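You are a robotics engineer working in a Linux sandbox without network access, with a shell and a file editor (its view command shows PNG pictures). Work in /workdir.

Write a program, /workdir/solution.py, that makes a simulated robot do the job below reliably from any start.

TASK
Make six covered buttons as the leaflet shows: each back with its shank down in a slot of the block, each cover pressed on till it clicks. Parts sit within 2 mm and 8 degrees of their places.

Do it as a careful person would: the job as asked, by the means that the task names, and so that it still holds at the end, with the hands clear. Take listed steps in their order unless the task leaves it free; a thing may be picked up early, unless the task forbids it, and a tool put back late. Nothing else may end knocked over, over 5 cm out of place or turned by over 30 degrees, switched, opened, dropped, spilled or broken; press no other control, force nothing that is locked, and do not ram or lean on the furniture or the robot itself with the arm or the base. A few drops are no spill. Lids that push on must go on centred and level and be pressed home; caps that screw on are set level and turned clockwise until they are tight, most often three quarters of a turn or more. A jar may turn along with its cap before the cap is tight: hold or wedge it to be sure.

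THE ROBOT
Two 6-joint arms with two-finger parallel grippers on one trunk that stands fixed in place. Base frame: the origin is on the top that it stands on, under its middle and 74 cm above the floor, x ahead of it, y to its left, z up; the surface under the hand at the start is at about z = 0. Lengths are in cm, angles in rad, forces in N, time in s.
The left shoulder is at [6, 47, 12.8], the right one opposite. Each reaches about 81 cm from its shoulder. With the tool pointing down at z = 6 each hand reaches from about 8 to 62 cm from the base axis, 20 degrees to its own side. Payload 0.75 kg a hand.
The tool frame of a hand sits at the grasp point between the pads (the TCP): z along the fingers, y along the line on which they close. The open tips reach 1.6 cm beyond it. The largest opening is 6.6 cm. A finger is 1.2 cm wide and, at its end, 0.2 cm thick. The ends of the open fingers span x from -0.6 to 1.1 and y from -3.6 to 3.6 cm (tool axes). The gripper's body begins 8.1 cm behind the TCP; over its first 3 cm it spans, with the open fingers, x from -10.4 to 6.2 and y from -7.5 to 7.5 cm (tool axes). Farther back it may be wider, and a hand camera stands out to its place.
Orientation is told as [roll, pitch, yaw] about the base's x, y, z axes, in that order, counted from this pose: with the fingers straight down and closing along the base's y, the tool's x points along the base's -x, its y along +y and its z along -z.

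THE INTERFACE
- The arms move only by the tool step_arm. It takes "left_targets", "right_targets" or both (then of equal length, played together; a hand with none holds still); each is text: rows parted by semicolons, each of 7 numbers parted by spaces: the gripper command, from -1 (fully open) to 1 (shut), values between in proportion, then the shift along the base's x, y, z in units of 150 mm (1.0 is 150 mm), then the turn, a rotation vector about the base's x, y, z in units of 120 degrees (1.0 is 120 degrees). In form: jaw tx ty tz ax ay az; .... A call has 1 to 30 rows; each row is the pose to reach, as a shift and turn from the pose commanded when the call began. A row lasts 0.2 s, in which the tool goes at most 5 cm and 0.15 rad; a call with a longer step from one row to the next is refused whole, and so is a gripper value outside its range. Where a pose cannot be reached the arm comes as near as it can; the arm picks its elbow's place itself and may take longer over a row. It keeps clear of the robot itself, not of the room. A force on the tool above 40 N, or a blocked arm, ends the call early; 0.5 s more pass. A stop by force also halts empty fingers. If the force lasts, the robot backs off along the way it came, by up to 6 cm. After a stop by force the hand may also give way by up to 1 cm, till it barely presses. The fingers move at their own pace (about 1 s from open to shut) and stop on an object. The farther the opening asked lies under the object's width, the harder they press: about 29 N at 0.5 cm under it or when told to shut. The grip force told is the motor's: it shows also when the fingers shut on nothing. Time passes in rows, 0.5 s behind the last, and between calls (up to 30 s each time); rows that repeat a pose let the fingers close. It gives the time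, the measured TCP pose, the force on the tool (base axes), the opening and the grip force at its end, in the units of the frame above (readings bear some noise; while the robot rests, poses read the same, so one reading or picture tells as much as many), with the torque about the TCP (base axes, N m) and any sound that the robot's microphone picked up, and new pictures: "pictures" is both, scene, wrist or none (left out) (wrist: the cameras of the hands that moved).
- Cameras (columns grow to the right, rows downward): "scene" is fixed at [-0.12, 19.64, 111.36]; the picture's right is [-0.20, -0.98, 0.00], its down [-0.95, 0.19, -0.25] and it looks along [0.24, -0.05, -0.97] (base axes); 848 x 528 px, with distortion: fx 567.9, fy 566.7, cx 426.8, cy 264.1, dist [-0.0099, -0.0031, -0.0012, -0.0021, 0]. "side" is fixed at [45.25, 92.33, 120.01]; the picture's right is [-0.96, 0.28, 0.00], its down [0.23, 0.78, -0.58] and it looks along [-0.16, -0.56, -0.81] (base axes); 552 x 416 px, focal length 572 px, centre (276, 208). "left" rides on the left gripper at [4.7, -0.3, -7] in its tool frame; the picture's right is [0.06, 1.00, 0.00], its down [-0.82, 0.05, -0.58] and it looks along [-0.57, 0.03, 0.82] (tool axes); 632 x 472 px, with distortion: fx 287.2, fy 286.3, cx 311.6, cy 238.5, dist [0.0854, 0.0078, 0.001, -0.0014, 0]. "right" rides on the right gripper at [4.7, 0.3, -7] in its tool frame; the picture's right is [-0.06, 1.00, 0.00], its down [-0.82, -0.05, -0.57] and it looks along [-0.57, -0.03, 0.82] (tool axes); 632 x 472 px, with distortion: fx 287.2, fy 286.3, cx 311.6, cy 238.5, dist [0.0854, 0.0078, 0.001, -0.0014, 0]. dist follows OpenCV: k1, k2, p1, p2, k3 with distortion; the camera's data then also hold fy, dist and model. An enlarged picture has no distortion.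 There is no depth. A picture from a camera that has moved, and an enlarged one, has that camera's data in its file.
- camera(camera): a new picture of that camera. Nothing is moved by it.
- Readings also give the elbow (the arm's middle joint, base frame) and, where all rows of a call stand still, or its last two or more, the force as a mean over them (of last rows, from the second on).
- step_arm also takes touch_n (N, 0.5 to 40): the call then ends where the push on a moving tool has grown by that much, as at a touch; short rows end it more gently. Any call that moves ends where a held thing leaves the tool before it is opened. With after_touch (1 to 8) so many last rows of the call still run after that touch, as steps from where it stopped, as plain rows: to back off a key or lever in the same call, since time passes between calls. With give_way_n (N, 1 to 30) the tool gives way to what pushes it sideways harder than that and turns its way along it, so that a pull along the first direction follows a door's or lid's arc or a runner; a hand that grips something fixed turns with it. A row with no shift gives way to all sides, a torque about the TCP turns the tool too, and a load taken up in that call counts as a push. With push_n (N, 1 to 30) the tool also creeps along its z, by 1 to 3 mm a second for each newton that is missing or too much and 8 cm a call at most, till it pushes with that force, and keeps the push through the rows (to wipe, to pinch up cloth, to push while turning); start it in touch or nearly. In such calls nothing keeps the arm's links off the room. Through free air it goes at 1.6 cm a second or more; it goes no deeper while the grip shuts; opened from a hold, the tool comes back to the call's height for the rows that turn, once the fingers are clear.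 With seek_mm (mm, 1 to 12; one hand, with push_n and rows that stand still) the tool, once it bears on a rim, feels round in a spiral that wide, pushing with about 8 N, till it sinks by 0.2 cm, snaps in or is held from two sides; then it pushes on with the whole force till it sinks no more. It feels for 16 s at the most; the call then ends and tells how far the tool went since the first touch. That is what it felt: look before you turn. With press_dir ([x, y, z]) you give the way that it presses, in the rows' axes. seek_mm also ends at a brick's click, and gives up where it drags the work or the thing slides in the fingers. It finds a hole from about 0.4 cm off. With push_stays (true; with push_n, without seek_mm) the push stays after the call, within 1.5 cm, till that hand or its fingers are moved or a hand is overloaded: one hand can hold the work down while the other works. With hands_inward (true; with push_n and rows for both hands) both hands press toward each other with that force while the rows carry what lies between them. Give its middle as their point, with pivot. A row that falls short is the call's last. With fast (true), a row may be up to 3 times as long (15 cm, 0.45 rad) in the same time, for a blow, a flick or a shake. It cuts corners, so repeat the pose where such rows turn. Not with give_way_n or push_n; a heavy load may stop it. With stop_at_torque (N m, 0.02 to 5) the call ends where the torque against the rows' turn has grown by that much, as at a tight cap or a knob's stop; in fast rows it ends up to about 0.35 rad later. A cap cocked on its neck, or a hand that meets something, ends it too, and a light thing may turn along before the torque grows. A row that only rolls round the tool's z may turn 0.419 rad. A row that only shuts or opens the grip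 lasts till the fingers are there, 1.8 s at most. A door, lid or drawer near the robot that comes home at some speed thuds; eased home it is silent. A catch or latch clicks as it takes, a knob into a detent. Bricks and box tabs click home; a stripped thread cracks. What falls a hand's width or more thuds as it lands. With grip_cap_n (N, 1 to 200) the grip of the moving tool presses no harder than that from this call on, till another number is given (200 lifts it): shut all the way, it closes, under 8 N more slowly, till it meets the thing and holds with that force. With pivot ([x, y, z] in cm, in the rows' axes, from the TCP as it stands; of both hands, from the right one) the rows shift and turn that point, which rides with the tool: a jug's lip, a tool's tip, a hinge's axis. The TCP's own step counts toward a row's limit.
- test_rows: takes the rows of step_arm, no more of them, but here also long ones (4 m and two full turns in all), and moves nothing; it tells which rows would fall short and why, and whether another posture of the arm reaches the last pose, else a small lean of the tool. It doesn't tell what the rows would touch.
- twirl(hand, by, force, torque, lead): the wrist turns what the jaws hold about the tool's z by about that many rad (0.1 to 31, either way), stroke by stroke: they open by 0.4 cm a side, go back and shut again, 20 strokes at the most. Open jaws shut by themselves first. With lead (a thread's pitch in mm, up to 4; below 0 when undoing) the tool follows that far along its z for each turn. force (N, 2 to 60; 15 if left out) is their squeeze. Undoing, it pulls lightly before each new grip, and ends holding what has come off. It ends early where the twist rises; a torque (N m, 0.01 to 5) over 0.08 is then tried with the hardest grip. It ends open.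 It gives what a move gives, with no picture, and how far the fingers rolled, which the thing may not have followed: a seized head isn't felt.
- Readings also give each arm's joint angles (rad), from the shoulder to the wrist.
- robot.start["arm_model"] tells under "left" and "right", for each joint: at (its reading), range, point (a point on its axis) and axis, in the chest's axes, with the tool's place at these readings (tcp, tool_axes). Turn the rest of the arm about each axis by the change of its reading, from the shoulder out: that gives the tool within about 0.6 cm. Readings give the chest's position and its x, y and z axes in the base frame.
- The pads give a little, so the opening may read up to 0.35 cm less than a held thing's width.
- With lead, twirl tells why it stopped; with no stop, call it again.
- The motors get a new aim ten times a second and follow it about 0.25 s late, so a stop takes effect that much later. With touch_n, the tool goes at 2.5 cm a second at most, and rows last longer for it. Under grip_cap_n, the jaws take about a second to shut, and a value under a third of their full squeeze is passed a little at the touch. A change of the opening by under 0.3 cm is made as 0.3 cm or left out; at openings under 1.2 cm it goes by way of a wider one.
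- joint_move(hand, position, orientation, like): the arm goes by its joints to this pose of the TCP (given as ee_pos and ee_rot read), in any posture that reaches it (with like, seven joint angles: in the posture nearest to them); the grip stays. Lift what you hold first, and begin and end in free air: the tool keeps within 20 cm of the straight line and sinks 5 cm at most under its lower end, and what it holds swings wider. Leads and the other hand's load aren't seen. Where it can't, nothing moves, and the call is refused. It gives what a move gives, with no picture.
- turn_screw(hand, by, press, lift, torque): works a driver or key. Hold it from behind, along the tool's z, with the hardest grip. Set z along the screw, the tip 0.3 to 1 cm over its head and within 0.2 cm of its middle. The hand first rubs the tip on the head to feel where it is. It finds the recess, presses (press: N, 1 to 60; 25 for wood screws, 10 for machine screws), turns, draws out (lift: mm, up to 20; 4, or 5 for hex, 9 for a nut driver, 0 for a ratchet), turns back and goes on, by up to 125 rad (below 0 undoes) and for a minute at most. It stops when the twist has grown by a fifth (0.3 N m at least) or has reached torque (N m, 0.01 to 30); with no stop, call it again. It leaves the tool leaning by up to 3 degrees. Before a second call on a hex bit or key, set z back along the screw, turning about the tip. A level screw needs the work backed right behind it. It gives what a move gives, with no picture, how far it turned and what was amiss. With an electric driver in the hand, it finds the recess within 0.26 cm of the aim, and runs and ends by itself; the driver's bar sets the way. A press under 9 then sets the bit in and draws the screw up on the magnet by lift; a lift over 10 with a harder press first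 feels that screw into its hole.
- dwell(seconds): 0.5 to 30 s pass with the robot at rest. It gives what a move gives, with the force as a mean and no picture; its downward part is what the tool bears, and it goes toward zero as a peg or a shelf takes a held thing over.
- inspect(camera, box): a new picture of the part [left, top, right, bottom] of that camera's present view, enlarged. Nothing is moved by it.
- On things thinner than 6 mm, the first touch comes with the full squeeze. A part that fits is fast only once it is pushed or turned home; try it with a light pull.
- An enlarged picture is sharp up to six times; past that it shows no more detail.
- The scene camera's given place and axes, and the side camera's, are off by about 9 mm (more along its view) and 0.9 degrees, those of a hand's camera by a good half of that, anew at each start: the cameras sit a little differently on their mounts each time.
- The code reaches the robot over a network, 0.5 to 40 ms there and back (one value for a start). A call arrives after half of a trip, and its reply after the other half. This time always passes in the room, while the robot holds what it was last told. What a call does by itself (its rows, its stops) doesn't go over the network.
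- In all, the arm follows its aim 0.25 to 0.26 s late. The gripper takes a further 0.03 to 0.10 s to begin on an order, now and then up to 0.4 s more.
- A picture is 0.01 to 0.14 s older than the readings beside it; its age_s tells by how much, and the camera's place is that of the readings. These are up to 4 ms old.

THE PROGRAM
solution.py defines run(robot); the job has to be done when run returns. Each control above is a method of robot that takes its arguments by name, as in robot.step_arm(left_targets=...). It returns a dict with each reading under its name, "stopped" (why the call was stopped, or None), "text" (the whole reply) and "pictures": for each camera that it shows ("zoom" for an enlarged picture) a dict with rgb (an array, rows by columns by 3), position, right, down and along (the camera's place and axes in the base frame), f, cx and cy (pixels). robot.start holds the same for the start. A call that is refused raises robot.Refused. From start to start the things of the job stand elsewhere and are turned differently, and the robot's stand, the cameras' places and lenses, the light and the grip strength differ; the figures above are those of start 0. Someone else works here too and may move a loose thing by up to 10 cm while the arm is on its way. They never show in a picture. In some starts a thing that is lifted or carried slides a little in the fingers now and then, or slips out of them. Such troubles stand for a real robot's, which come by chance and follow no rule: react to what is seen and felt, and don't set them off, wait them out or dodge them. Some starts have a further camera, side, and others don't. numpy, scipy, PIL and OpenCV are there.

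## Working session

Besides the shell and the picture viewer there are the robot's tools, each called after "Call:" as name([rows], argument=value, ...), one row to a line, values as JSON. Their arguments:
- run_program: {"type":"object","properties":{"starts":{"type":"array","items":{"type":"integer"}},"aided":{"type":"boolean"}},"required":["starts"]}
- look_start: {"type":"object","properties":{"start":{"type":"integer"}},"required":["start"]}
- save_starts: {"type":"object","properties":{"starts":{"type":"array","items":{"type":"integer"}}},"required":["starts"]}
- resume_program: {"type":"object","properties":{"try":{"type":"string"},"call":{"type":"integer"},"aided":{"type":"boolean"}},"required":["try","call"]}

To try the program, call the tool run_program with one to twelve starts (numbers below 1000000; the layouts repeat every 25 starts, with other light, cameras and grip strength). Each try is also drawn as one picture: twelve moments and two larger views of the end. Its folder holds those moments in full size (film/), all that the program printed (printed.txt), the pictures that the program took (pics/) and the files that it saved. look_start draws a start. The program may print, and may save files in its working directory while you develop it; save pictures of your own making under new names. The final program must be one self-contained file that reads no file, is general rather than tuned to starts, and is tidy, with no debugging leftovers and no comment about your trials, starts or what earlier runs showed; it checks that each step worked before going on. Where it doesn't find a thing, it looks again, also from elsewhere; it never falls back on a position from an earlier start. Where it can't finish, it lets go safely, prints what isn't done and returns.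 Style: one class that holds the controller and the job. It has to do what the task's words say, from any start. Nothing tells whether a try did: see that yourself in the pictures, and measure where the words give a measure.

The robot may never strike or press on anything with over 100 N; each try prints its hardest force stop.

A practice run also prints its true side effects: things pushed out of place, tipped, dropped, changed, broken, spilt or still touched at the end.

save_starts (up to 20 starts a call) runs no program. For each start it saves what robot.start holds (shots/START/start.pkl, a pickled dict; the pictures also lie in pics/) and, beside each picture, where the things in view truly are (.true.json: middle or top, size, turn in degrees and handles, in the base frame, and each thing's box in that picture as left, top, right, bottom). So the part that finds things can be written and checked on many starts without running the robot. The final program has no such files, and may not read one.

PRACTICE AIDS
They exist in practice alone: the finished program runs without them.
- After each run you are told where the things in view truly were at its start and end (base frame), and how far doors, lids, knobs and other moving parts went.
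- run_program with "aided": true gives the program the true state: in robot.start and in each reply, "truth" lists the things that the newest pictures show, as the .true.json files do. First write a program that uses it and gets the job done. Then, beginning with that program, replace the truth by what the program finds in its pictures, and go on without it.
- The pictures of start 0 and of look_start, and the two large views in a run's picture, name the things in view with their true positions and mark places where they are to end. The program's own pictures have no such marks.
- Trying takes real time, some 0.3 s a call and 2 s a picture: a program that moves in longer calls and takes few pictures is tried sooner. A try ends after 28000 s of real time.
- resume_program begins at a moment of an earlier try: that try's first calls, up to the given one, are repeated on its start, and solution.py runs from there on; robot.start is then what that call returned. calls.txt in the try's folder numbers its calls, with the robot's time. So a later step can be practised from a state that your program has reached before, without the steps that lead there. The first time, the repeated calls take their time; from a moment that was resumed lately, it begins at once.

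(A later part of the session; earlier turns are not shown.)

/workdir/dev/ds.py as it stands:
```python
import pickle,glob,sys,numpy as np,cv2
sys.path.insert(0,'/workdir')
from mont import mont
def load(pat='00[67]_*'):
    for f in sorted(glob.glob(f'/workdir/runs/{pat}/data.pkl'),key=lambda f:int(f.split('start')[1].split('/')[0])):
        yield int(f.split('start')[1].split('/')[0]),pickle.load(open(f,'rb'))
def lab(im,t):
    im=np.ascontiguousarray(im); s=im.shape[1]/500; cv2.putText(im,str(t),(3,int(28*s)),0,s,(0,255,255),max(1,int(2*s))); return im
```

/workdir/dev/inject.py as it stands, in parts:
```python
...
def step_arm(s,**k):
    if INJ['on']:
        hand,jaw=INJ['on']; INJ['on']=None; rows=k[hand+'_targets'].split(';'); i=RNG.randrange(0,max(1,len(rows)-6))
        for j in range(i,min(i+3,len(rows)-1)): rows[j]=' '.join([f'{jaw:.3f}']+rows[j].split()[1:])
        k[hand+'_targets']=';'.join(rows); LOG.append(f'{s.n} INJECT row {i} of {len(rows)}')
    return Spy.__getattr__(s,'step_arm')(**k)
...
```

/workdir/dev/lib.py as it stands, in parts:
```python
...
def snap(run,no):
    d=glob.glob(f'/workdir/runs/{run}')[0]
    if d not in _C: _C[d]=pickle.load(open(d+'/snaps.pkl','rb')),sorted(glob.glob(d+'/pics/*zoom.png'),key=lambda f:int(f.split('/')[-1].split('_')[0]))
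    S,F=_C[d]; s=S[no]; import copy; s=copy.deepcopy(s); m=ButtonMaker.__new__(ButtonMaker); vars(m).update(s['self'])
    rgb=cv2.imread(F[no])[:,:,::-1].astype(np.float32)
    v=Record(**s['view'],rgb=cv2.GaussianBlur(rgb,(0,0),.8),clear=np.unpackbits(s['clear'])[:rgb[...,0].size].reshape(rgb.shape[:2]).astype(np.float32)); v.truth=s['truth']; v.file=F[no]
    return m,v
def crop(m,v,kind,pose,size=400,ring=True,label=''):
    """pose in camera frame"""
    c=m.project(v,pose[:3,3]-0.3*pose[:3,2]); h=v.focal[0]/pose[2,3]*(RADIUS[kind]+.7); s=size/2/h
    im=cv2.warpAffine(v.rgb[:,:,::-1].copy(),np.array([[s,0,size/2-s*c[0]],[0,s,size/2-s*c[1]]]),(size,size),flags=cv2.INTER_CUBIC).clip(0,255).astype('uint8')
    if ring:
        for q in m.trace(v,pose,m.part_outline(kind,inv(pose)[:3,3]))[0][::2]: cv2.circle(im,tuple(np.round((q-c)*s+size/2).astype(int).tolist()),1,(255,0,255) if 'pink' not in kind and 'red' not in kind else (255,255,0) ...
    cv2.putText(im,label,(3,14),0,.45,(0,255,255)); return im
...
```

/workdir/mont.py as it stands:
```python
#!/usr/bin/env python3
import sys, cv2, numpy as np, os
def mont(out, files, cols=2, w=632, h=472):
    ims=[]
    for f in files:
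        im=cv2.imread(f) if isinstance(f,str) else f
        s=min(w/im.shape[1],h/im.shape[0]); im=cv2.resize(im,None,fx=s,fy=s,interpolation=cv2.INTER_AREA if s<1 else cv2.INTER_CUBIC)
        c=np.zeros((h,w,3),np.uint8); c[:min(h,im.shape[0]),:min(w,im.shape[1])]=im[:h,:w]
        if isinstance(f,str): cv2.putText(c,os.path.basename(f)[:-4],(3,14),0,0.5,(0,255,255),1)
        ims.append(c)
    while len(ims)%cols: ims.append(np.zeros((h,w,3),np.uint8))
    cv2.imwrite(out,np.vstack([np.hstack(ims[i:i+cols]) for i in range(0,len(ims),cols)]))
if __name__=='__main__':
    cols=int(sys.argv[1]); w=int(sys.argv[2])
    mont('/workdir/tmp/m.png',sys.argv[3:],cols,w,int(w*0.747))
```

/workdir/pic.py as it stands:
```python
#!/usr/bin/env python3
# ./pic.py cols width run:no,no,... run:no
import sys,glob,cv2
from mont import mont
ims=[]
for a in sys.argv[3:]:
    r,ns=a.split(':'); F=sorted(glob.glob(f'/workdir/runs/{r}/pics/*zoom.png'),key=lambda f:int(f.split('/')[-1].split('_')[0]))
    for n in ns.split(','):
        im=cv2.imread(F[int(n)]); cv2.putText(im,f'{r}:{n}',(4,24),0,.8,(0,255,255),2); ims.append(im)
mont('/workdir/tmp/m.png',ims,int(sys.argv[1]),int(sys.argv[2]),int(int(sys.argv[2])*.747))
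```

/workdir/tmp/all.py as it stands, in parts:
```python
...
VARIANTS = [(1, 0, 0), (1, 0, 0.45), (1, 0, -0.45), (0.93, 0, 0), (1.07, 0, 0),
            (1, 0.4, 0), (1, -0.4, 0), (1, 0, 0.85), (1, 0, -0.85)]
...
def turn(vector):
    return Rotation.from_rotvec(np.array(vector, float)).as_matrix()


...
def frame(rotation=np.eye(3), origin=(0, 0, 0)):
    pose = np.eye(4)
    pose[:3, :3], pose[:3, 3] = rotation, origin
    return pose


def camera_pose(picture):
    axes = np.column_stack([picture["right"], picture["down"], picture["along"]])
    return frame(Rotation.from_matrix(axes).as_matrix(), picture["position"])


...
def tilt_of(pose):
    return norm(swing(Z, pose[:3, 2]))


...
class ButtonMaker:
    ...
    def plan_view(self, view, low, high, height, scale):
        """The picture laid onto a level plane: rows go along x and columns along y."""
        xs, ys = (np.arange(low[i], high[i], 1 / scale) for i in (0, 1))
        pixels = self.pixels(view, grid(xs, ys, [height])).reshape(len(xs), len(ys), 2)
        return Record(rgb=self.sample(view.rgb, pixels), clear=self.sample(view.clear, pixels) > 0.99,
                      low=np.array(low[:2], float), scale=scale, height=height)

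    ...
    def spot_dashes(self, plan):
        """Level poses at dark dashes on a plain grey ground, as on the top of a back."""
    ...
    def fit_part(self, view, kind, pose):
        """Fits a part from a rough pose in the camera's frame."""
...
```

View /workdir/tmp/m.png

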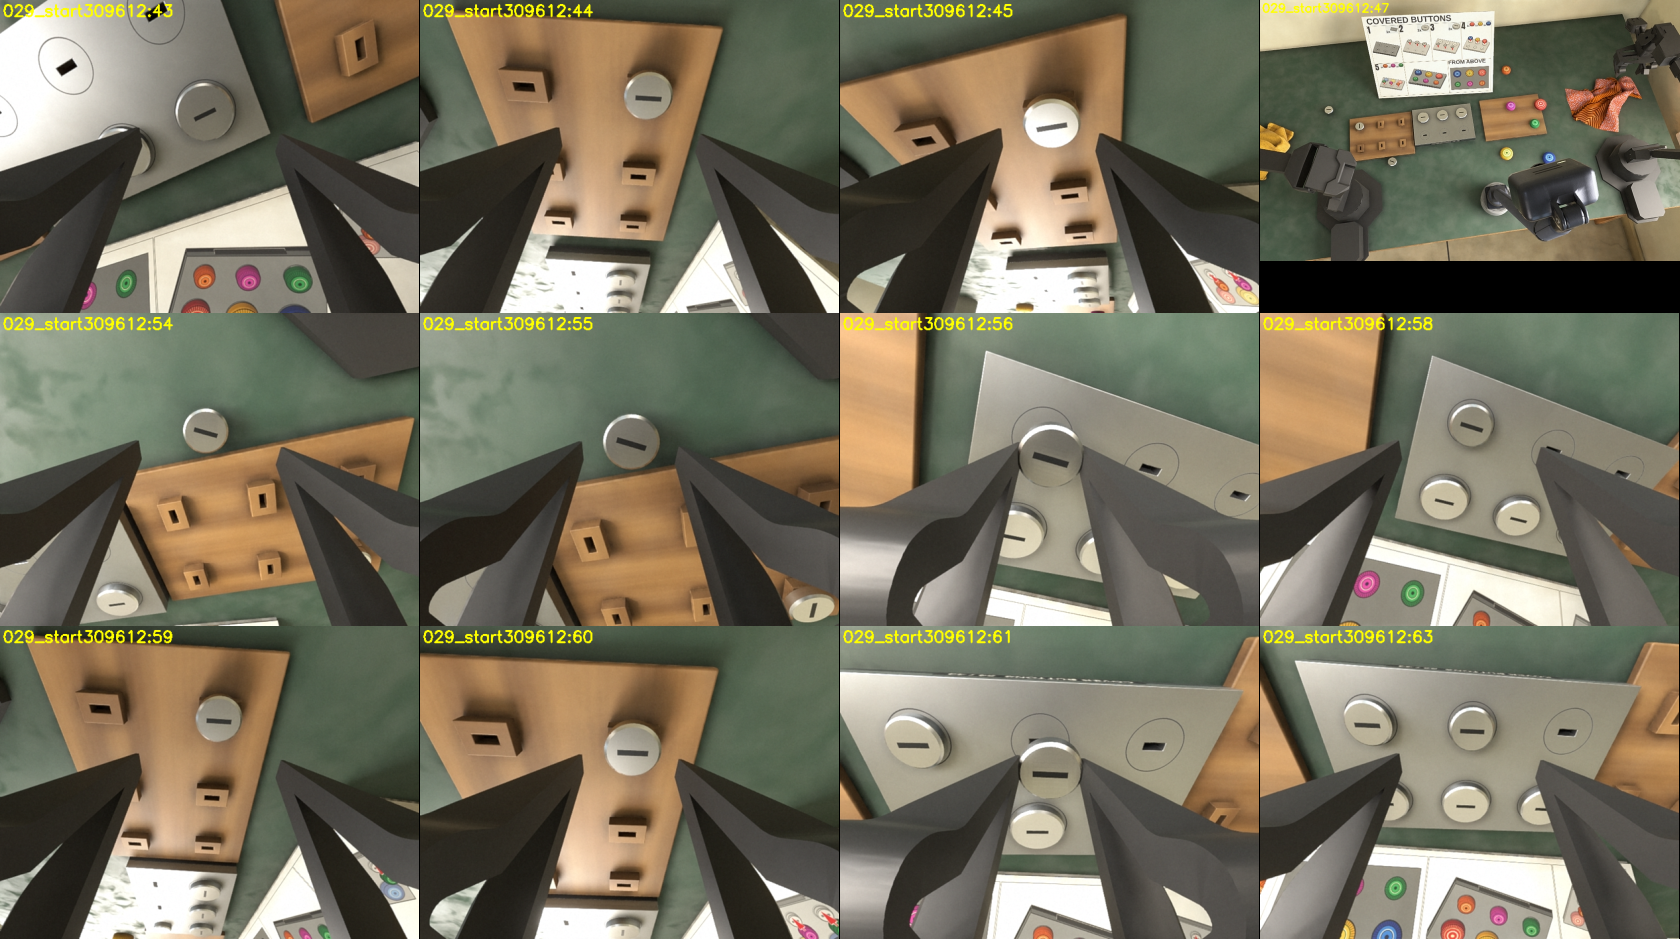

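```bash
cd /workdir && sed -n 146,162p runs/029_start309612/calls.txt; cat dev/wrap.py; python - <<'E'
import cv2
a=cv2.imread('runs/029_start309612/film/06_335s.png'); b=cv2.imread('runs/029_start309612/film/04_185s.png'); print(a.shape)
import numpy as np
f=lambda i: cv2.resize(i[140:360,90:460],None,fx=2.2,fy=2.2,interpolation=cv2.INTER_CUBIC)
cv2.imwrite('tmp/m.png',np.hstack([f(b),f(a)]))
E
ls dev
```

```text
146 311.5 s inspect
147 317.2 s step_arm
148 317.3 s inspect
149 324.3 s step_arm
150 324.3 s inspect
151 325.6 s step_arm
152 327.7 s step_arm
153 329.0 s step_arm
154 330.8 s step_arm
155 333.5 s step_arm
156 334.8 s step_arm
157 336.7 s step_arm
158 338.2 s step_arm
159 344.8 s step_arm
160 346.5 s step_arm
161 346.5 s inspect
162 346.6 s inspect


import time,pickle,copy,traceback
np.set_printoptions(precision=2,suppress=True,linewidth=250)
LOG=[]; SNAPS=[]
class Spy:
    def __init__(s,r): s.r=r; s.start=r.start; s.Refused=r.Refused; s.n=0; s.last=r.start.get('truth') or []; s.t0=time.time(); s.scene={}
    def __getattr__(s,name):
        f=getattr(s.r,name)
        def g(**k):
            o=f(**k); s.n+=1
            if o.get('truth') and name!='step_arm': s.last=o['truth']
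            if k.get('camera')=='scene':
                if k['box'][:3]==[0,0,848]: s.scene={}
                s.scene.update({(t['name'],tuple(t['centre'])):t for t in o.get('truth') or [] if 'centre' in t})
            ex={a:b for a,b in o.items() if (a not in s.start and 'mean' not in a and a!='truth' and 'allow' not in a and a!='stops so far') or (a=='stopped' and b)}
            if ex and name=='step_arm': LOG.append(f'{s.n}     ! {ex}')
            return o
        return g
def fmt(v):
    if isinstance(v,np.ndarray) and v.shape==(4,4): return f"{v[:3,3]}t{np.degrees(np.arccos(min(1,abs(v[2,2])))):.0f}y{np.degrees(np.arctan2(-v[0,1],v[1,1])):.0f}"
    if isinstance(v,Record):
        if hasattr(v,'rgb'): return f'pic{getattr(v,"no","")}'
        if hasattr(v,'share'): return f'share {v.share:.2f} shown {v.shown:.2f} {fmt(v.pose)}'
        return f"{v.kind}{fmt(v.pose)}m{getattr(v,'merit',0):.2f}"
    if isinstance(v,(list,tuple)): return '('+', '.join(map(fmt,v))+')'
    if isinstance(v,float): return f'{v:.2f}'
    return str(v)
DEPTH=[0]
def wrap(name,pre):
    f=getattr(ButtonMaker,name)
    def g(self,*a,**k):
        head=lambda:f"{self.robot.n} {' '*DEPTH[0]}{name}{fmt(a)}"
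        if pre: LOG.append(head()+f' @{time.time()-self.robot.t0:.0f}s')
        DEPTH[0]+=1
        try: o=f(self,*a,**k)
        except Setback as e:
            if not getattr(e,'told',0): e.told=1; LOG.append(head()+f' SETBACK {e} pic{len(SNAPS)-1} gaps {self.state["left_finger_gap"]} {self.state["right_finger_gap"]}')
            raise
        finally: DEPTH[0]-=1
        x=''
        if name=='nudge': x=fmt(self.where(a[0])); o_=''
        elif name=='set_gap': x=f"{self.state[a[0]+'_finger_gap']} {fmt(self.where(a[0]))} room {self.clearance(a[0],self.where(a[0])):.1f}"
        elif name=='survey': x=fmt(self.loose)+' leaflet '+fmt(self.leaflet)+'\n      TRUTH '+'; '.join(f"{t['name'].replace('button ','')} {t['centre']} T{t['tilt']}" for t in self.robot.scene.values() if t['name'].endswith(('n back','n cover','block')))
        elif name=='calibrate': arm=self.arms[a[0]]; x=f'{arm.offset} {np.degrees(arm.twist)} {arm.camera[:3,3]}'
        elif name=='track_block': arm=self.arms['left']; x=f'{fmt(self.block)} {arm.offset} {np.degrees(arm.twist)} held {fmt(arm.held)}'
        elif name=='check_slot':
            c=[t for t in self.robot.last if t['name'].replace('button ','')==a[0]]
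            if c: t=min(c,key=lambda t:norm(t['centre']-self.seat(*a)[:3,3])); x=f"TRUE {t['centre']} {t['tilt']}"
        if not pre or x or o is not None: LOG.append(head()+f" -> {'' if isinstance(o,dict) or o is None and x else fmt(o)} {x}")
        return o
    setattr(ButtonMaker,name,g)
for n in 'do_step survey sweep pick lay_down insert press check_slot calibrate turn_over'.split():
    if hasattr(ButtonMaker,n): wrap(n,True)
for n in 'nudge set_gap refit find_block track_block glance plan_grasp feel_in find_fingers'.split(): wrap(n,False)
_look=ButtonMaker.look
def look(self,camera,box=None):
    v=_look(self,camera,box); v.no=len(SNAPS)
    st={k:copy.deepcopy(x) for k,x in vars(self).items() if k not in('robot','state')}; st['state']={k:x for k,x in self.state.items() if k not in('pictures','truth','text','arm_model')}
    SNAPS.append(dict(n=self.robot.n,self=st,view={k:copy.deepcopy(x) for k,x in vars(v).items() if k not in('rgb','clear')},clear=np.packbits(v.clear>0),truth=self.robot.last))
    return v
ButtonMaker.look=look
def run(robot):
    r=Spy(robot)
    try: ButtonMaker(r).make_buttons()
    finally:
        print(f'{time.time()-r.t0:.0f} s real, {len(SNAPS)} pictures')
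        open('log.txt','w').write('\n'.join(LOG)+'\n'); pickle.dump(SNAPS,open('snaps.pkl','wb'))
(400, 640, 3)
base.py
calcover.py
clicks.py
collect.py
crops.py
dbg1.py
dbg2.py
drift.py
drift2.py
drops.py
dry.py
ds.py
ed.py
evalfit.py
evalscene.py
exp1.py
exp2.py
exp3.py
flipper.py
flips.py
flips2.py
inject.py
layouts.py
leaf.py
lib.py
meas_block.py
meas_finger.py
meas_finger2.py
meas_finger3.py
meas_kin.py
meas_parts.py
meas_parts2.py
mkbench.py
plot2.py
plot3.py
plot4.py
probe.py
slides.py
spy.py
t1.py
t10.py
t11.py
t12.py
t13.py
t14.py
t15.py
t16.py
t17.py
t18.py
t19.py
t2.py
t3.py
t4.py
t5.py
t6.py
t7.py
t8.py
t9.py
test_detect.py
test_scene.py
tex.py
unused.py
wrap.py
```

View /workdir/tmp/m.png

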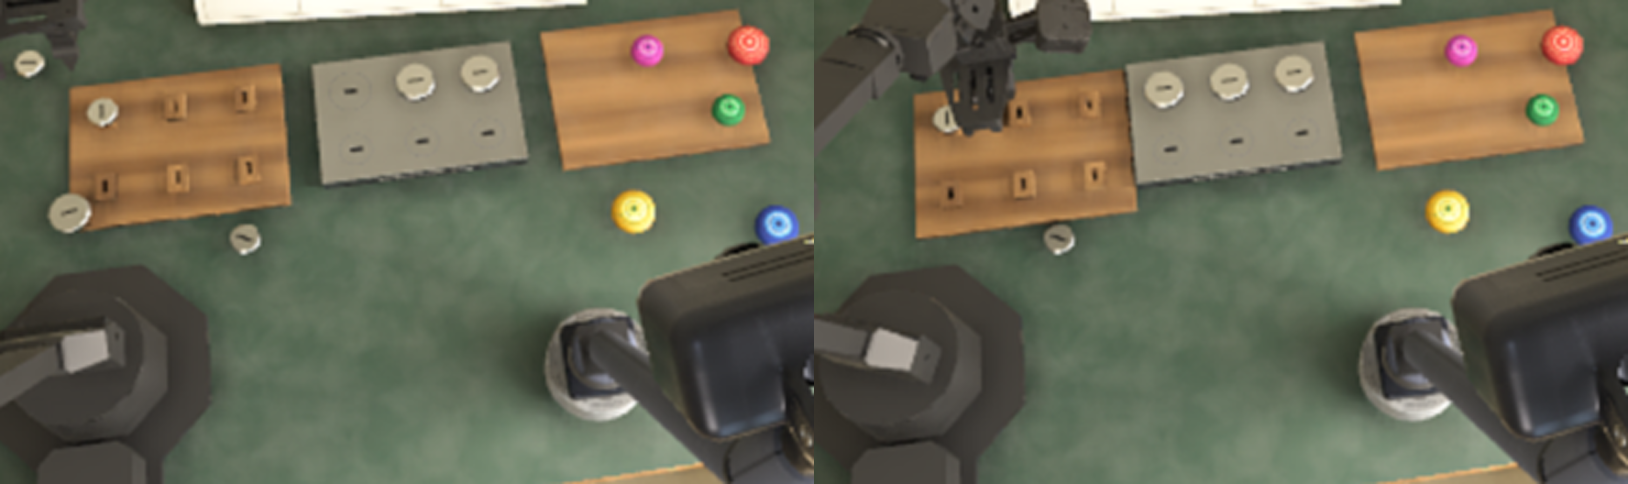

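```bash
cd /workdir && cp solution.py tmp/final_v5.py && cat > solution.py <<'E'
import numpy as np
def show(tag,r):
    print(tag,r['t'],r['left_ee_pos'],r['left_ee_rot'],'F',r['left_contact_force'],r['left_moment'],'gap',r['left_finger_gap'],r.get('stopped'))
def tr(r):
    for t in r.get('truth') or []:
        if t['name'] in('small button back','back board'): print('   ',t['name'],t.get('centre'),t.get('tilt'),t.get('turn'),t.get('yaw'))
def run(robot):
    show('start',robot.start)
    for k in range(3):
        r=robot.inspect(camera='left',box=[0,0,632,472]); tr(r)
        r=robot.inspect(camera='side',box=[0,0,552,416]); tr(r)
        r=robot.step_arm(left_targets='1 0 0 0.05 0 0 0;1 0 0 0.1 0 0 0;1 0 0 0.1 0 0 0'); show('up',r)
E
```

```text
(no output)
```

Call:
resume_program(try="029_start309612", call=154, aided=true)

```text
start 309612: the program ran to its end; ended at 334 s after 9 calls; force stops 0; side effects: back board is still touched; button back small0 is still touched; picture: runs/030_start309612/film.png
truly, at the start (base frame, cm): large button back middle [22.1, 49.5, 1.6], turned -79.0 degrees; large button back middle [32.7, 39.0, 1.6], turned 0.0 degrees; large button back middle [15.0, 9.6, 0.8], turned 7.0 degrees; small button back middle [32.7, 46.2, 1.6], turned 0.0 degrees; small button back middle [17.4, 32.6, 0.8], turned -118.0 degrees; small button back middle [39.8, 54.0, 0.8], turned 84.0 degrees; blue button cover middle [11.6, -20.6, 0.7], turned -24.0 degrees; yellow button cover middle [15.2, -6.4, 0.7], turned 37.0 degrees; red button cover middle [31.9, -21.9, 1.5], turned 49.0 degrees; green button cover middle [24.7, -18.2, 1.5], turned -90.0 degrees; pink button cover middle [32.7, -11.0, 1.5], turned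 -90.0 degrees; orange button cover middle [48.5, -12.3, 0.7], turned -116.0 degrees; orange neckerchief middle [31.4, -47.4, 2.0], its own corners [[29.7, -60.5, 0.1], [35.9, -47.5, 0.1], [37.8, -33.0, 0.1], [19.0, -45.4, 0.1]], 24% lying open; back board middle [28.7, 39.0, 0.8], turned -90.0 degrees; yellow t-shirt middle [27.5, 78.0, 2.2], its own corners (two of the hem, then the upper outer ends) [[32.5, 80.3, 0.3], [27.1, 77.4, 0.2], [24.3, 84.2, 0.1], [31.9, 66.5, 0.1]], the middle of its top edge [23.0, 74.5, 0.2], 22% lying open; button block middle [28.7, 14.0, 1.0], turned -90.0 degrees
truly, at the end (base frame, cm): large button back middle [31.8, 20.8, 2.0], turned -91.0 degrees; large button back middle [31.8, 14.0, 2.0], turned 90.0 degrees; large button back middle [31.8, 7.2, 2.0], turned 90.0 degrees; small button back middle [33.1, 47.4, 7.7], turned -1.0 degrees; small button back middle [17.4, 32.6, 0.8], turned -118.0 degrees; small button back middle [39.8, 54.0, 0.8], turned 84.0 degrees; blue button cover middle [11.6, -20.6, 0.7], turned -24.0 degrees; yellow button cover middle [15.2, -6.4, 0.7], turned 37.0 degrees; red button cover middle [31.9, -21.9, 1.5], turned 49.0 degrees; green button cover middle [24.7, -18.2, 1.5], turned -90.0 degrees; pink button cover middle [32.7, -11.0, 1.5], turned -90.0 degrees; orange button cover middle [48.5, -12.3, 0.7], turned -116.0 degrees; back board middle [28.5, 41.3, 4.5], turned -95.0 degrees; orange neckerchief middle [31.4, -47.4, 2.0], its own corners [[29.7, -60.5, 0.1], [35.9, -47.5, 0.1], [37.8, -33.0, 0.1], [19.0, -45.4, 0.1]], 24% lying open; yellow t-shirt middle [27.5, 78.0, 2.2], its own corners (two of the hem, then the upper outer ends) [[32.5, 80.3, 0.3], [27.1, 77.4, 0.2], [24.3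, 84.2, 0.1], [31.9, 66.5, 0.1]], the middle of its top edge [23.0, 74.5, 0.2], 22% lying open; button block middle [28.7, 14.0, 1.0], turned -90.0 degrees
start 330.8 [32.83, 46.12, 4.87] [0.045, -0.148, -1.81] F [2.5, -0.6, -5.7] [-0.01, -0.04, 0.03] gap 2.82 None
    small button back [33.0, 47.2, 3.3] 5 None 1.0
    small button back [17.4, 32.6, 0.8] 0 None -118.0
    small button back [39.8, 54.0, 0.8] 0 None 84.0
    back board [28.6, 40.4, 1.8] 4 None -93.0
    small button back [33.0, 47.2, 3.3] 5 None 1.0
    small button back [17.4, 32.6, 0.8] 0 None -118.0
    small button back [39.8, 54.0, 0.8] 0 None 84.0
    back board [28.6, 40.4, 1.8] 4 None -93.0
up 331.9 [32.82, 46.12, 6.21] [0.045, -0.149, -1.808] F [1.0, -0.4, -6.3] [0.01, -0.2, 0.08] gap 2.8 None
    small button back [33.0, 47.3, 4.7] 8 None 1.0
    small button back [17.4, 32.6, 0.8] 0 None -118.0
    small button back [39.8, 54.0, 0.8] 0 None 84.0
    back board [28.5, 40.6, 2.7] 8 None -93.0
    small button back [33.0, 47.3, 4.7] 8 None 1.0
    small button back [17.4, 32.6, 0.8] 0 None -118.0
    small button back [39.8, 54.0, 0.8] 0 None 84.0
    back board [28.5, 40.6, 2.7] 8 None -93.0
up 333.1 [32.91, 46.14, 7.77] [0.045, -0.148, -1.81] F [0.8, -0.4, -6.0] [0.0, -0.23, 0.07] gap 2.8 None
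    small button back [33.1, 47.4, 6.3] 13 None 0.0
    small button back [17.4, 32.6, 0.8] 0 None -118.0
    small button back [39.8, 54.0, 0.8] 0 None 84.0
    back board [28.5, 40.9, 3.6] 13 None -94.0
    small button back [33.1, 47.4, 6.3] 13 None 0.0
    small button back [17.4, 32.6, 0.8] 0 None -118.0
    small button back [39.8, 54.0, 0.8] 0 None 84.0
    back board [28.5, 40.9, 3.6] 13 None -94.0
up 334.2 [32.89, 46.14, 9.19] [0.045, -0.147, -1.808] F [1.7, 0.4, -6.5] [0.0, -0.22, 0.05] gap 2.78 None
```

```bash
cd /workdir && ./pic.py 3 560 029_start309612:45 030_start309612:0,4,1,5 029_start309612:60
```

```text
(no output)
```

View /workdir/tmp/m.png

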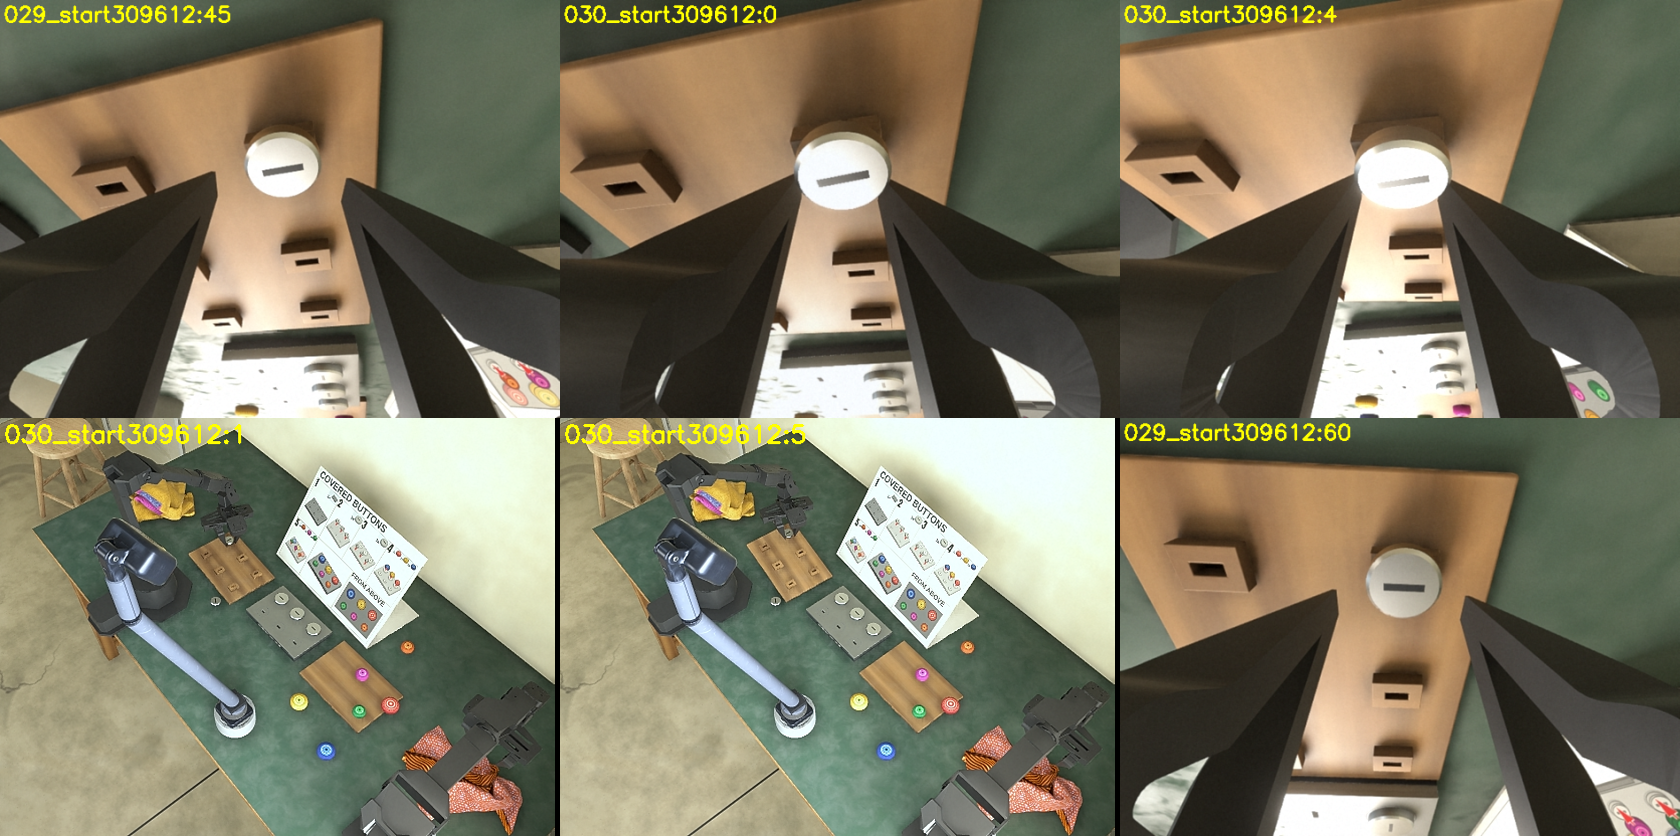

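```bash
cd /workdir && cat dev/lib.py; cat dev/ed.py; cat src/*.py dev/wrap.py > solution.py
```

```text
import glob,sys
sys.path.insert(0,'/workdir/dev')
from ds import *
exec(compile(''.join(open(f).read() for f in sorted(glob.glob('/workdir/src/*.py'))),'/workdir/tmp/all.py','exec'))
open('/workdir/tmp/all.py','w').write(''.join(open(f).read() for f in sorted(glob.glob('/workdir/src/*.py'))))
np.set_printoptions(precision=3,suppress=True,linewidth=170)
def draw(m,view,pose,outline,im=None,col=(0,0,255),r=1):
    if im is None: im=np.ascontiguousarray(view.rgb[:,:,::-1]).astype('uint8')
    for q in m.trace(view,pose,outline)[0]:
        if np.all(abs(q)<5000): cv2.circle(im,(int(round(q[0])),int(round(q[1]))),r,col,-1)
    return im
def maker(d):
    m=ButtonMaker.__new__(ButtonMaker); m.scene_error=np.eye(4); st=d['start']; m.state=dict(st); m.arms={}; m.robot=Record(start=st)
    for hand in HANDS:
        a=st['arm_model'][hand]; c=np.array([a['point'][1],a['point'][3],a['point'][5],a['tcp']]); p=st['pictures'][hand]
        cam=inv(m.reading(hand))@frame(Rotation.from_matrix(np.column_stack([p['right'],p['down'],p['along']])).as_matrix(),p['position'])
        m.arms[hand]=Record(shoulder=c[0]+st['chest position'],lengths=norm(np.diff(c,axis=0),axis=1),gap=OPEN,camera=cam,offsets=np.zeros(6))
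    m.where=m.reading
    return m
def getview(m,p):
    m.state.update(p['read']); return m.as_view(p,p['cam'] if p['cam'] in HANDS else None)
_C={}
def snap(run,no):
    d=glob.glob(f'/workdir/runs/{run}')[0]
    if d not in _C: _C[d]=pickle.load(open(d+'/snaps.pkl','rb')),sorted(glob.glob(d+'/pics/*zoom.png'),key=lambda f:int(f.split('/')[-1].split('_')[0]))
    S,F=_C[d]; s=S[no]; import copy; s=copy.deepcopy(s); m=ButtonMaker.__new__(ButtonMaker); vars(m).update(s['self'])
    rgb=cv2.imread(F[no])[:,:,::-1].astype(np.float32)
    v=Record(**s['view'],rgb=cv2.GaussianBlur(rgb,(0,0),.8),clear=np.unpackbits(s['clear'])[:rgb[...,0].size].reshape(rgb.shape[:2]).astype(np.float32)); v.truth=s['truth']; v.file=F[no]
    return m,v
def crop(m,v,kind,pose,size=400,ring=True,label=''):
    """pose in camera frame"""
    c=m.project(v,pose[:3,3]-0.3*pose[:3,2]); h=v.focal[0]/pose[2,3]*(RADIUS[kind]+.7); s=size/2/h
    im=cv2.warpAffine(v.rgb[:,:,::-1].copy(),np.array([[s,0,size/2-s*c[0]],[0,s,size/2-s*c[1]]]),(size,size),flags=cv2.INTER_CUBIC).clip(0,255).astype('uint8')
    if ring:
        for q in m.trace(v,pose,m.part_outline(kind,inv(pose)[:3,3]))[0][::2]: cv2.circle(im,tuple(np.round((q-c)*s+size/2).astype(int).tolist()),1,(255,0,255) if 'pink' not in kind and 'red' not in kind else (255,255,0),-1)
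    cv2.putText(im,label,(3,14),0,.45,(0,255,255)); return im
def bench(f='/workdir/tmp/bench.pkl',want=lambda b:True):
    for b in pickle.load(open(f,'rb')):
        if want(b):
            yield Record(**{**vars(b),'view':Record(**{**vars(b.view),'rgb':b.view.rgb.astype(np.float32),'clear':b.view.clear.astype(np.float32)})})
M0=ButtonMaker.__new__(ButtonMaker)
def sub(f,a,b,n=1):
    s=open(f).read(); assert s.count(a)>=1,(f,a); open(f,'w').write(s.replace(a,b) if n==0 else s.replace(a,b,n))
def swap(f,name,new):
    import re
    s=open(f).read(); a=s.index(f'    def {name}(')
    m=re.search(r'\n\n+(    (def |@|# ---)|def )',s[a:]); b=a+m.start()+1 if m else len(s)
    open(f,'w').write(s[:a]+new.strip('\n')+'\n'+s[b:])
H,P,T,R,A,M,S,J=[f'/workdir/src/{n}.py' for n in '00_head 10_pictures 12_things 14_parts 20_arm 22_motion 30_survey 40_job'.split()]
```

Call:
run_program(starts=[309612], aided=true)

```text
start 309612: the program ran to its end; ended at 912 s after 503 calls; force stops 0; side effects: none; picture: runs/031_start309612/film.png
truly, at the start (base frame, cm): large button back middle [22.1, 49.5, 1.6], turned -79.0 degrees; large button back middle [32.7, 39.0, 1.6], turned 0.0 degrees; large button back middle [15.0, 9.6, 0.8], turned 7.0 degrees; small button back middle [32.7, 46.2, 1.6], turned 0.0 degrees; small button back middle [17.4, 32.6, 0.8], turned -118.0 degrees; small button back middle [39.8, 54.0, 0.8], turned 84.0 degrees; blue button cover middle [11.6, -20.6, 0.7], turned -24.0 degrees; yellow button cover middle [15.2, -6.4, 0.7], turned 37.0 degrees; red button cover middle [31.9, -21.9, 1.5], turned 49.0 degrees; green button cover middle [24.7, -18.2, 1.5], turned -90.0 degrees; pink button cover middle [32.7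, -11.0, 1.5], turned -90.0 degrees; orange button cover middle [48.5, -12.3, 0.7], turned -116.0 degrees; orange neckerchief middle [31.4, -47.4, 2.0], its own corners [[29.7, -60.5, 0.1], [35.9, -47.5, 0.1], [37.8, -33.0, 0.1], [19.0, -45.4, 0.1]], 24% lying open; back board middle [28.7, 39.0, 0.8], turned -90.0 degrees; yellow t-shirt middle [27.5, 78.0, 2.2], its own corners (two of the hem, then the upper outer ends) [[32.5, 80.3, 0.3], [27.1, 77.4, 0.2], [24.3, 84.2, 0.1], [31.9, 66.5, 0.1]], the middle of its top edge [23.0, 74.5, 0.2], 22% lying open; button block middle [28.7, 14.0, 1.0], turned -90.0 degrees
truly, at the end (base frame, cm): large button back middle [31.8, 20.8, 2.0], turned -90.0 degrees; large button back middle [31.8, 14.0, 2.0], turned 90.0 degrees; large button back middle [31.8, 7.2, 2.0], turned 90.0 degrees; small button back middle [25.2, 7.2, 2.0], turned 90.0 degrees; small button back middle [25.2, 20.8, 2.0], turned -90.0 degrees; small button back middle [25.2, 14.0, 2.0], turned 90.0 degrees; blue button cover middle [31.8, 20.8, 2.8], turned 66.0 degrees; yellow button cover middle [31.8, 14.0, 2.8], turned 66.0 degrees; red button cover middle [31.8, 7.2, 2.8], turned 79.0 degrees; green button cover middle [25.2, 20.8, 2.8], turned -46.0 degrees; pink button cover middle [25.2, 14.0, 2.8], turned -91.0 degrees; orange button cover middle [25.2, 7.2, 2.8], turned 34.0 degrees; orange neckerchief middle [31.4, -47.4, 2.0], its own corners [[29.7, -60.5, 0.1], [35.9, -47.5, 0.1], [37.8, -33.0, 0.1], [19.0, -45.4, 0.1]], 24% lying open; back board middle [28.7, 39.0, 0.8], turned -90.0 degrees; yellow t-shirt middle [27.5, 78.0, 2.2], its own corners (two of the hem, then the upper outer ends) [[32.5, 80.3, 0.3], [27.1, 77.4, 0.2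], [24.3, 84.2, 0.1], [31.9, 66.5, 0.1]], the middle of its top edge [23.0, 74.5, 0.2], 22% lying open; button block middle [28.7, 14.0, 1.0], turned -90.0 degrees
All six buttons are made.
861 s real, 110 pictures
```

```bash
cd /workdir && cp tmp/final_v5.py solution.py && cat > dev/t20.py <<'E'
from lib import *
import json
m,v0=snap('031_start309612',20)
F=sorted(glob.glob('/workdir/runs/029_start309612/pics/*zoom.png'),key=lambda f:int(f.split('/')[-1].split('_')[0]))
ims=[]
for no in (44,45,59,60):
    j=json.load(open(F[no].replace('.png','.json')))
    rgb=cv2.imread(F[no])[:,:,::-1].astype(np.float32)
    v=Record(rgb=cv2.GaussianBlur(rgb,(0,0),.8),size=np.array(rgb.shape[1::-1]),focal=np.array([j['f'],j.get('fy',j['f'])]),centre=np.array([j['cx'],j['cy']]),lens=np.zeros(5),hand='left',clear=np.ones(rgb.shape[:2],np.float32),pose=camera_pose(j))
    c=[32.7,46.2] if no<50 else [31.5,43.1]
    plan=m.plan_view(v,np.subtract(c,4),np.add(c,4),2.4,12)
    print(no,rgb.shape,j['position'])
    for pose in m.spot_dashes(plan):
        g=inv(v.pose)@pose
        for (d,*t) in VARIANTS[:7]:
            f=m.fit_part(v,'small back',frame(g[:3,:3]@turn([*t,0]),d*g[:3,3]))
            w=v.pose@f.pose
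            print('  ',d,t,w[:3,3],'tilt %.0f'%np.degrees(tilt_of(w)),'share %.2f'%f.share,'dist %.2f'%norm(f.pose[:3,3]))
            if (d,*t) in [(1,0,0),(.93,0,0),(1.07,0,0)]: ims.append(crop(m,v,'small back',f.pose,380,label=f'{no} {d} {f.share:.2f} {norm(f.pose[:3,3]):.2f}'))
while len(ims)%3: ims.append(ims[0]*0)
cv2.imwrite('/workdir/tmp/m.png',np.hstack([np.vstack(ims[i:i+3]) for i in range(0,len(ims),3)]))
E
cd dev && python t20.py
```

```text
44 (472, 632, 3) [31.26, 50.24, 14.75]
   1 [0, 0] [33.109 45.472  2.91 ] tilt 3 share 0.86 dist 12.90
   1 [0, 0.45] [33.109 45.472  2.911] tilt 3 share 0.86 dist 12.90
   1 [0, -0.45] [33.109 45.472  2.911] tilt 3 share 0.86 dist 12.90
   0.93 [0, 0] [33.109 45.472  2.911] tilt 3 share 0.86 dist 12.90
   1.07 [0, 0] [33.109 45.472  2.912] tilt 3 share 0.86 dist 12.90
   1 [0.4, 0] [33.109 45.471  2.909] tilt 3 share 0.86 dist 12.90
   1 [-0.4, 0] [33.109 45.472  2.91 ] tilt 3 share 0.86 dist 12.90
45 (472, 632, 3) [33.58, 51.94, 11.45]
   1 [0, 0] [33.007 45.853  2.963] tilt 3 share 0.90 dist 10.46
   1 [0, 0.45] [33.007 45.852  2.962] tilt 3 share 0.90 dist 10.46
   1 [0, -0.45] [32.678 46.031  3.009] tilt 55 share 0.35 dist 10.34
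   0.93 [0, 0] [33.006 45.852  2.962] tilt 3 share 0.90 dist 10.46
   1.07 [0, 0] [33.007 45.852  2.962] tilt 3 share 0.90 dist 10.46
   1 [0.4, 0] [33.007 45.853  2.962] tilt 3 share 0.90 dist 10.46
   1 [-0.4, 0] [33.007 45.853  2.963] tilt 3 share 0.91 dist 10.46
59 (472, 632, 3) [30.58, 46.93, 15.43]
   1 [0, 0] [31.842 42.046  2.89 ] tilt 3 share 0.84 dist 13.52
   1 [0, 0.45] [31.842 42.046  2.891] tilt 3 share 0.84 dist 13.52
   1 [0, -0.45] [31.842 42.044  2.887] tilt 4 share 0.84 dist 13.52
   0.93 [0, 0] [31.842 42.045  2.89 ] tilt 4 share 0.84 dist 13.52
   1.07 [0, 0] [31.842 42.046  2.891] tilt 3 share 0.84 dist 13.52
   1 [0.4, 0] [31.842 42.045  2.89 ] tilt 4 share 0.84 dist 13.52
   1 [-0.4, 0] [31.842 42.045  2.89 ] tilt 4 share 0.84 dist 13.52
60 (472, 632, 3) [30.69, 47.23, 12.1]
   1 [0, 0] [31.689 42.266  2.891] tilt 3 share 0.86 dist 10.51
   1 [0, 0.45] [31.689 42.266  2.891] tilt 3 share 0.86 dist 10.51
   1 [0, -0.45] [31.689 42.266  2.891] tilt 3 share 0.86 dist 10.51
   0.93 [0, 0] [31.689 42.266  2.891] tilt 3 share 0.86 dist 10.51
   1.07 [0, 0] [31.689 42.267  2.892] tilt 3 share 0.86 dist 10.51
   1 [0.4, 0] [31.689 42.266  2.89 ] tilt 3 share 0.86 dist 10.51
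   1 [-0.4, 0] [31.689 42.266  2.891] tilt 3 share 0.86 dist 10.51
```

View /workdir/tmp/m.png

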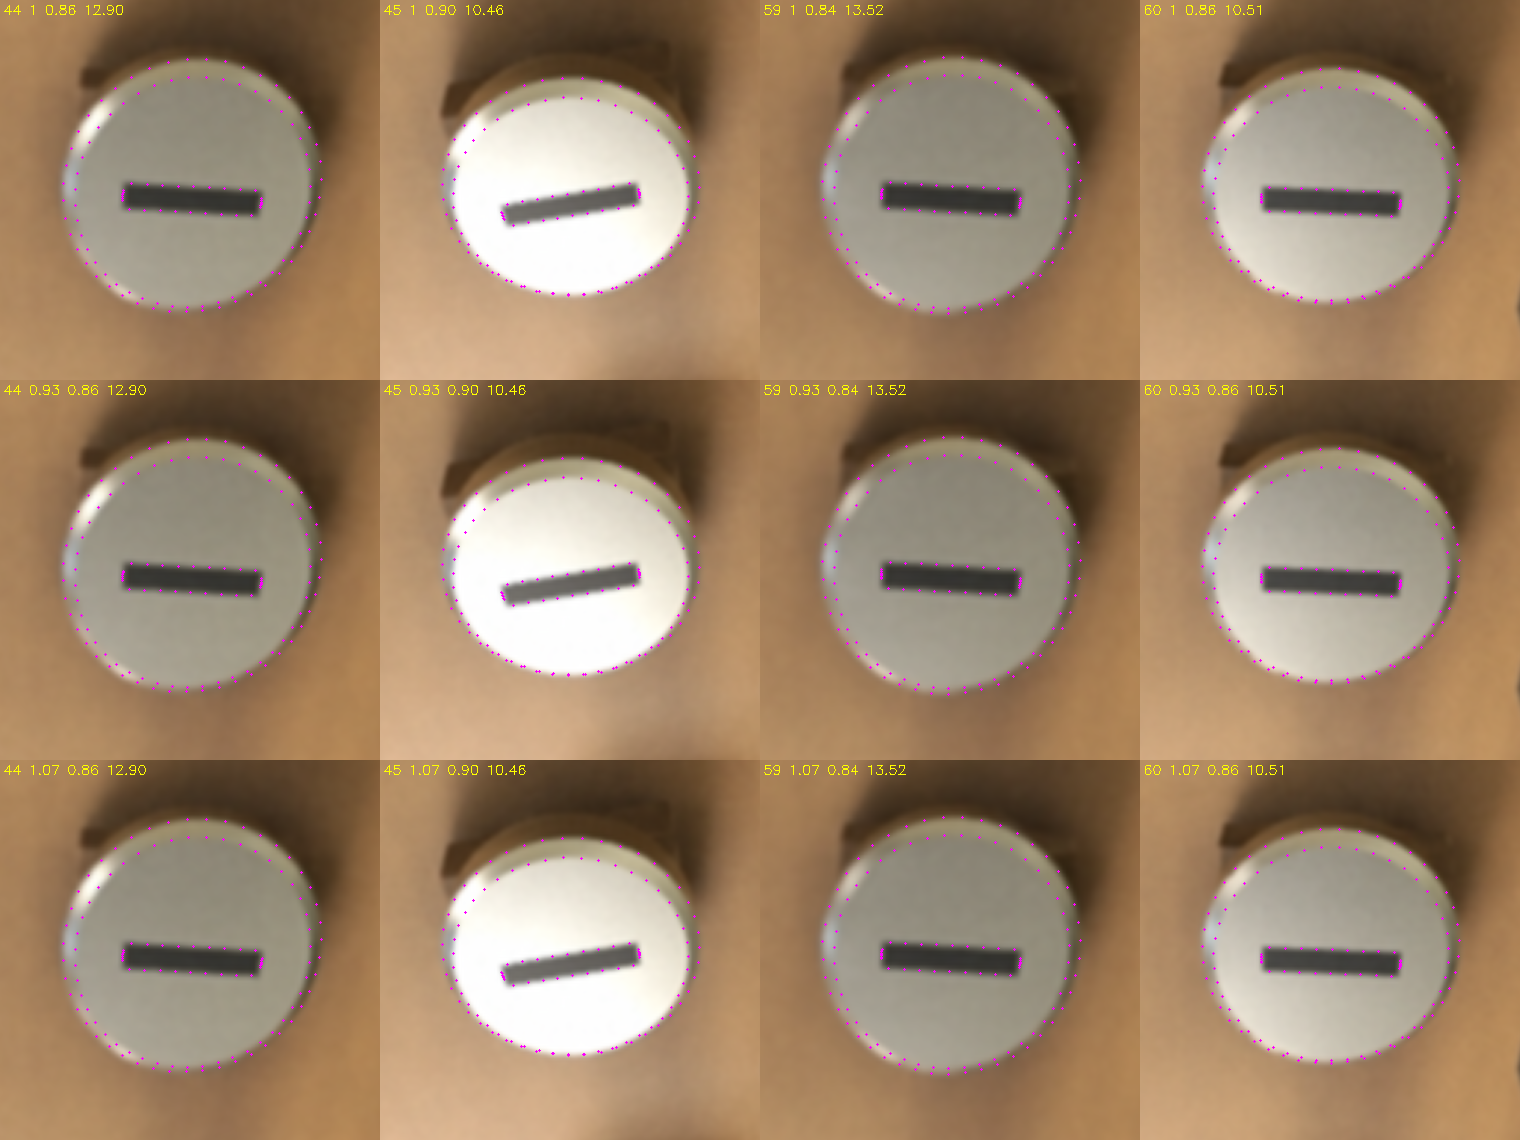

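```bash
cd /workdir && cat > solution.py <<'E'
import numpy as np
def show(tag,r):
    print(tag,r['t'],r['left_ee_pos'],r['left_ee_rot'],'F',r['left_contact_force'],r['left_moment'],'gap',r['left_finger_gap'],r.get('stopped'))
def tr(r):
    for t in r.get('truth') or []:
        if t['name'] in('small button back','back board') and abs(t['centre'][1]-43)<6: print('   ',t['name'],t.get('centre'),t.get('tilt'),t.get('yaw'))
def run(robot):
    show('start',robot.start)
    r=robot.inspect(camera='left',box=[210,110,420,270]); tr(r)
    r=robot.step_arm(left_targets=';'.join(['1 0 0 0 0 0 0']*4),grip_cap_n=200); show('shut',r)
    r=robot.inspect(camera='left',box=[210,110,420,270]); tr(r)
    for k in range(4):
        r=robot.step_arm(left_targets='1 0 0 0.027 0 0 0;1 0 0 0.027 0 0 0'); show('up',r)
        r=robot.inspect(camera='left',box=[210,110,420,270]); tr(r)
E
```

```text
(no output)
```

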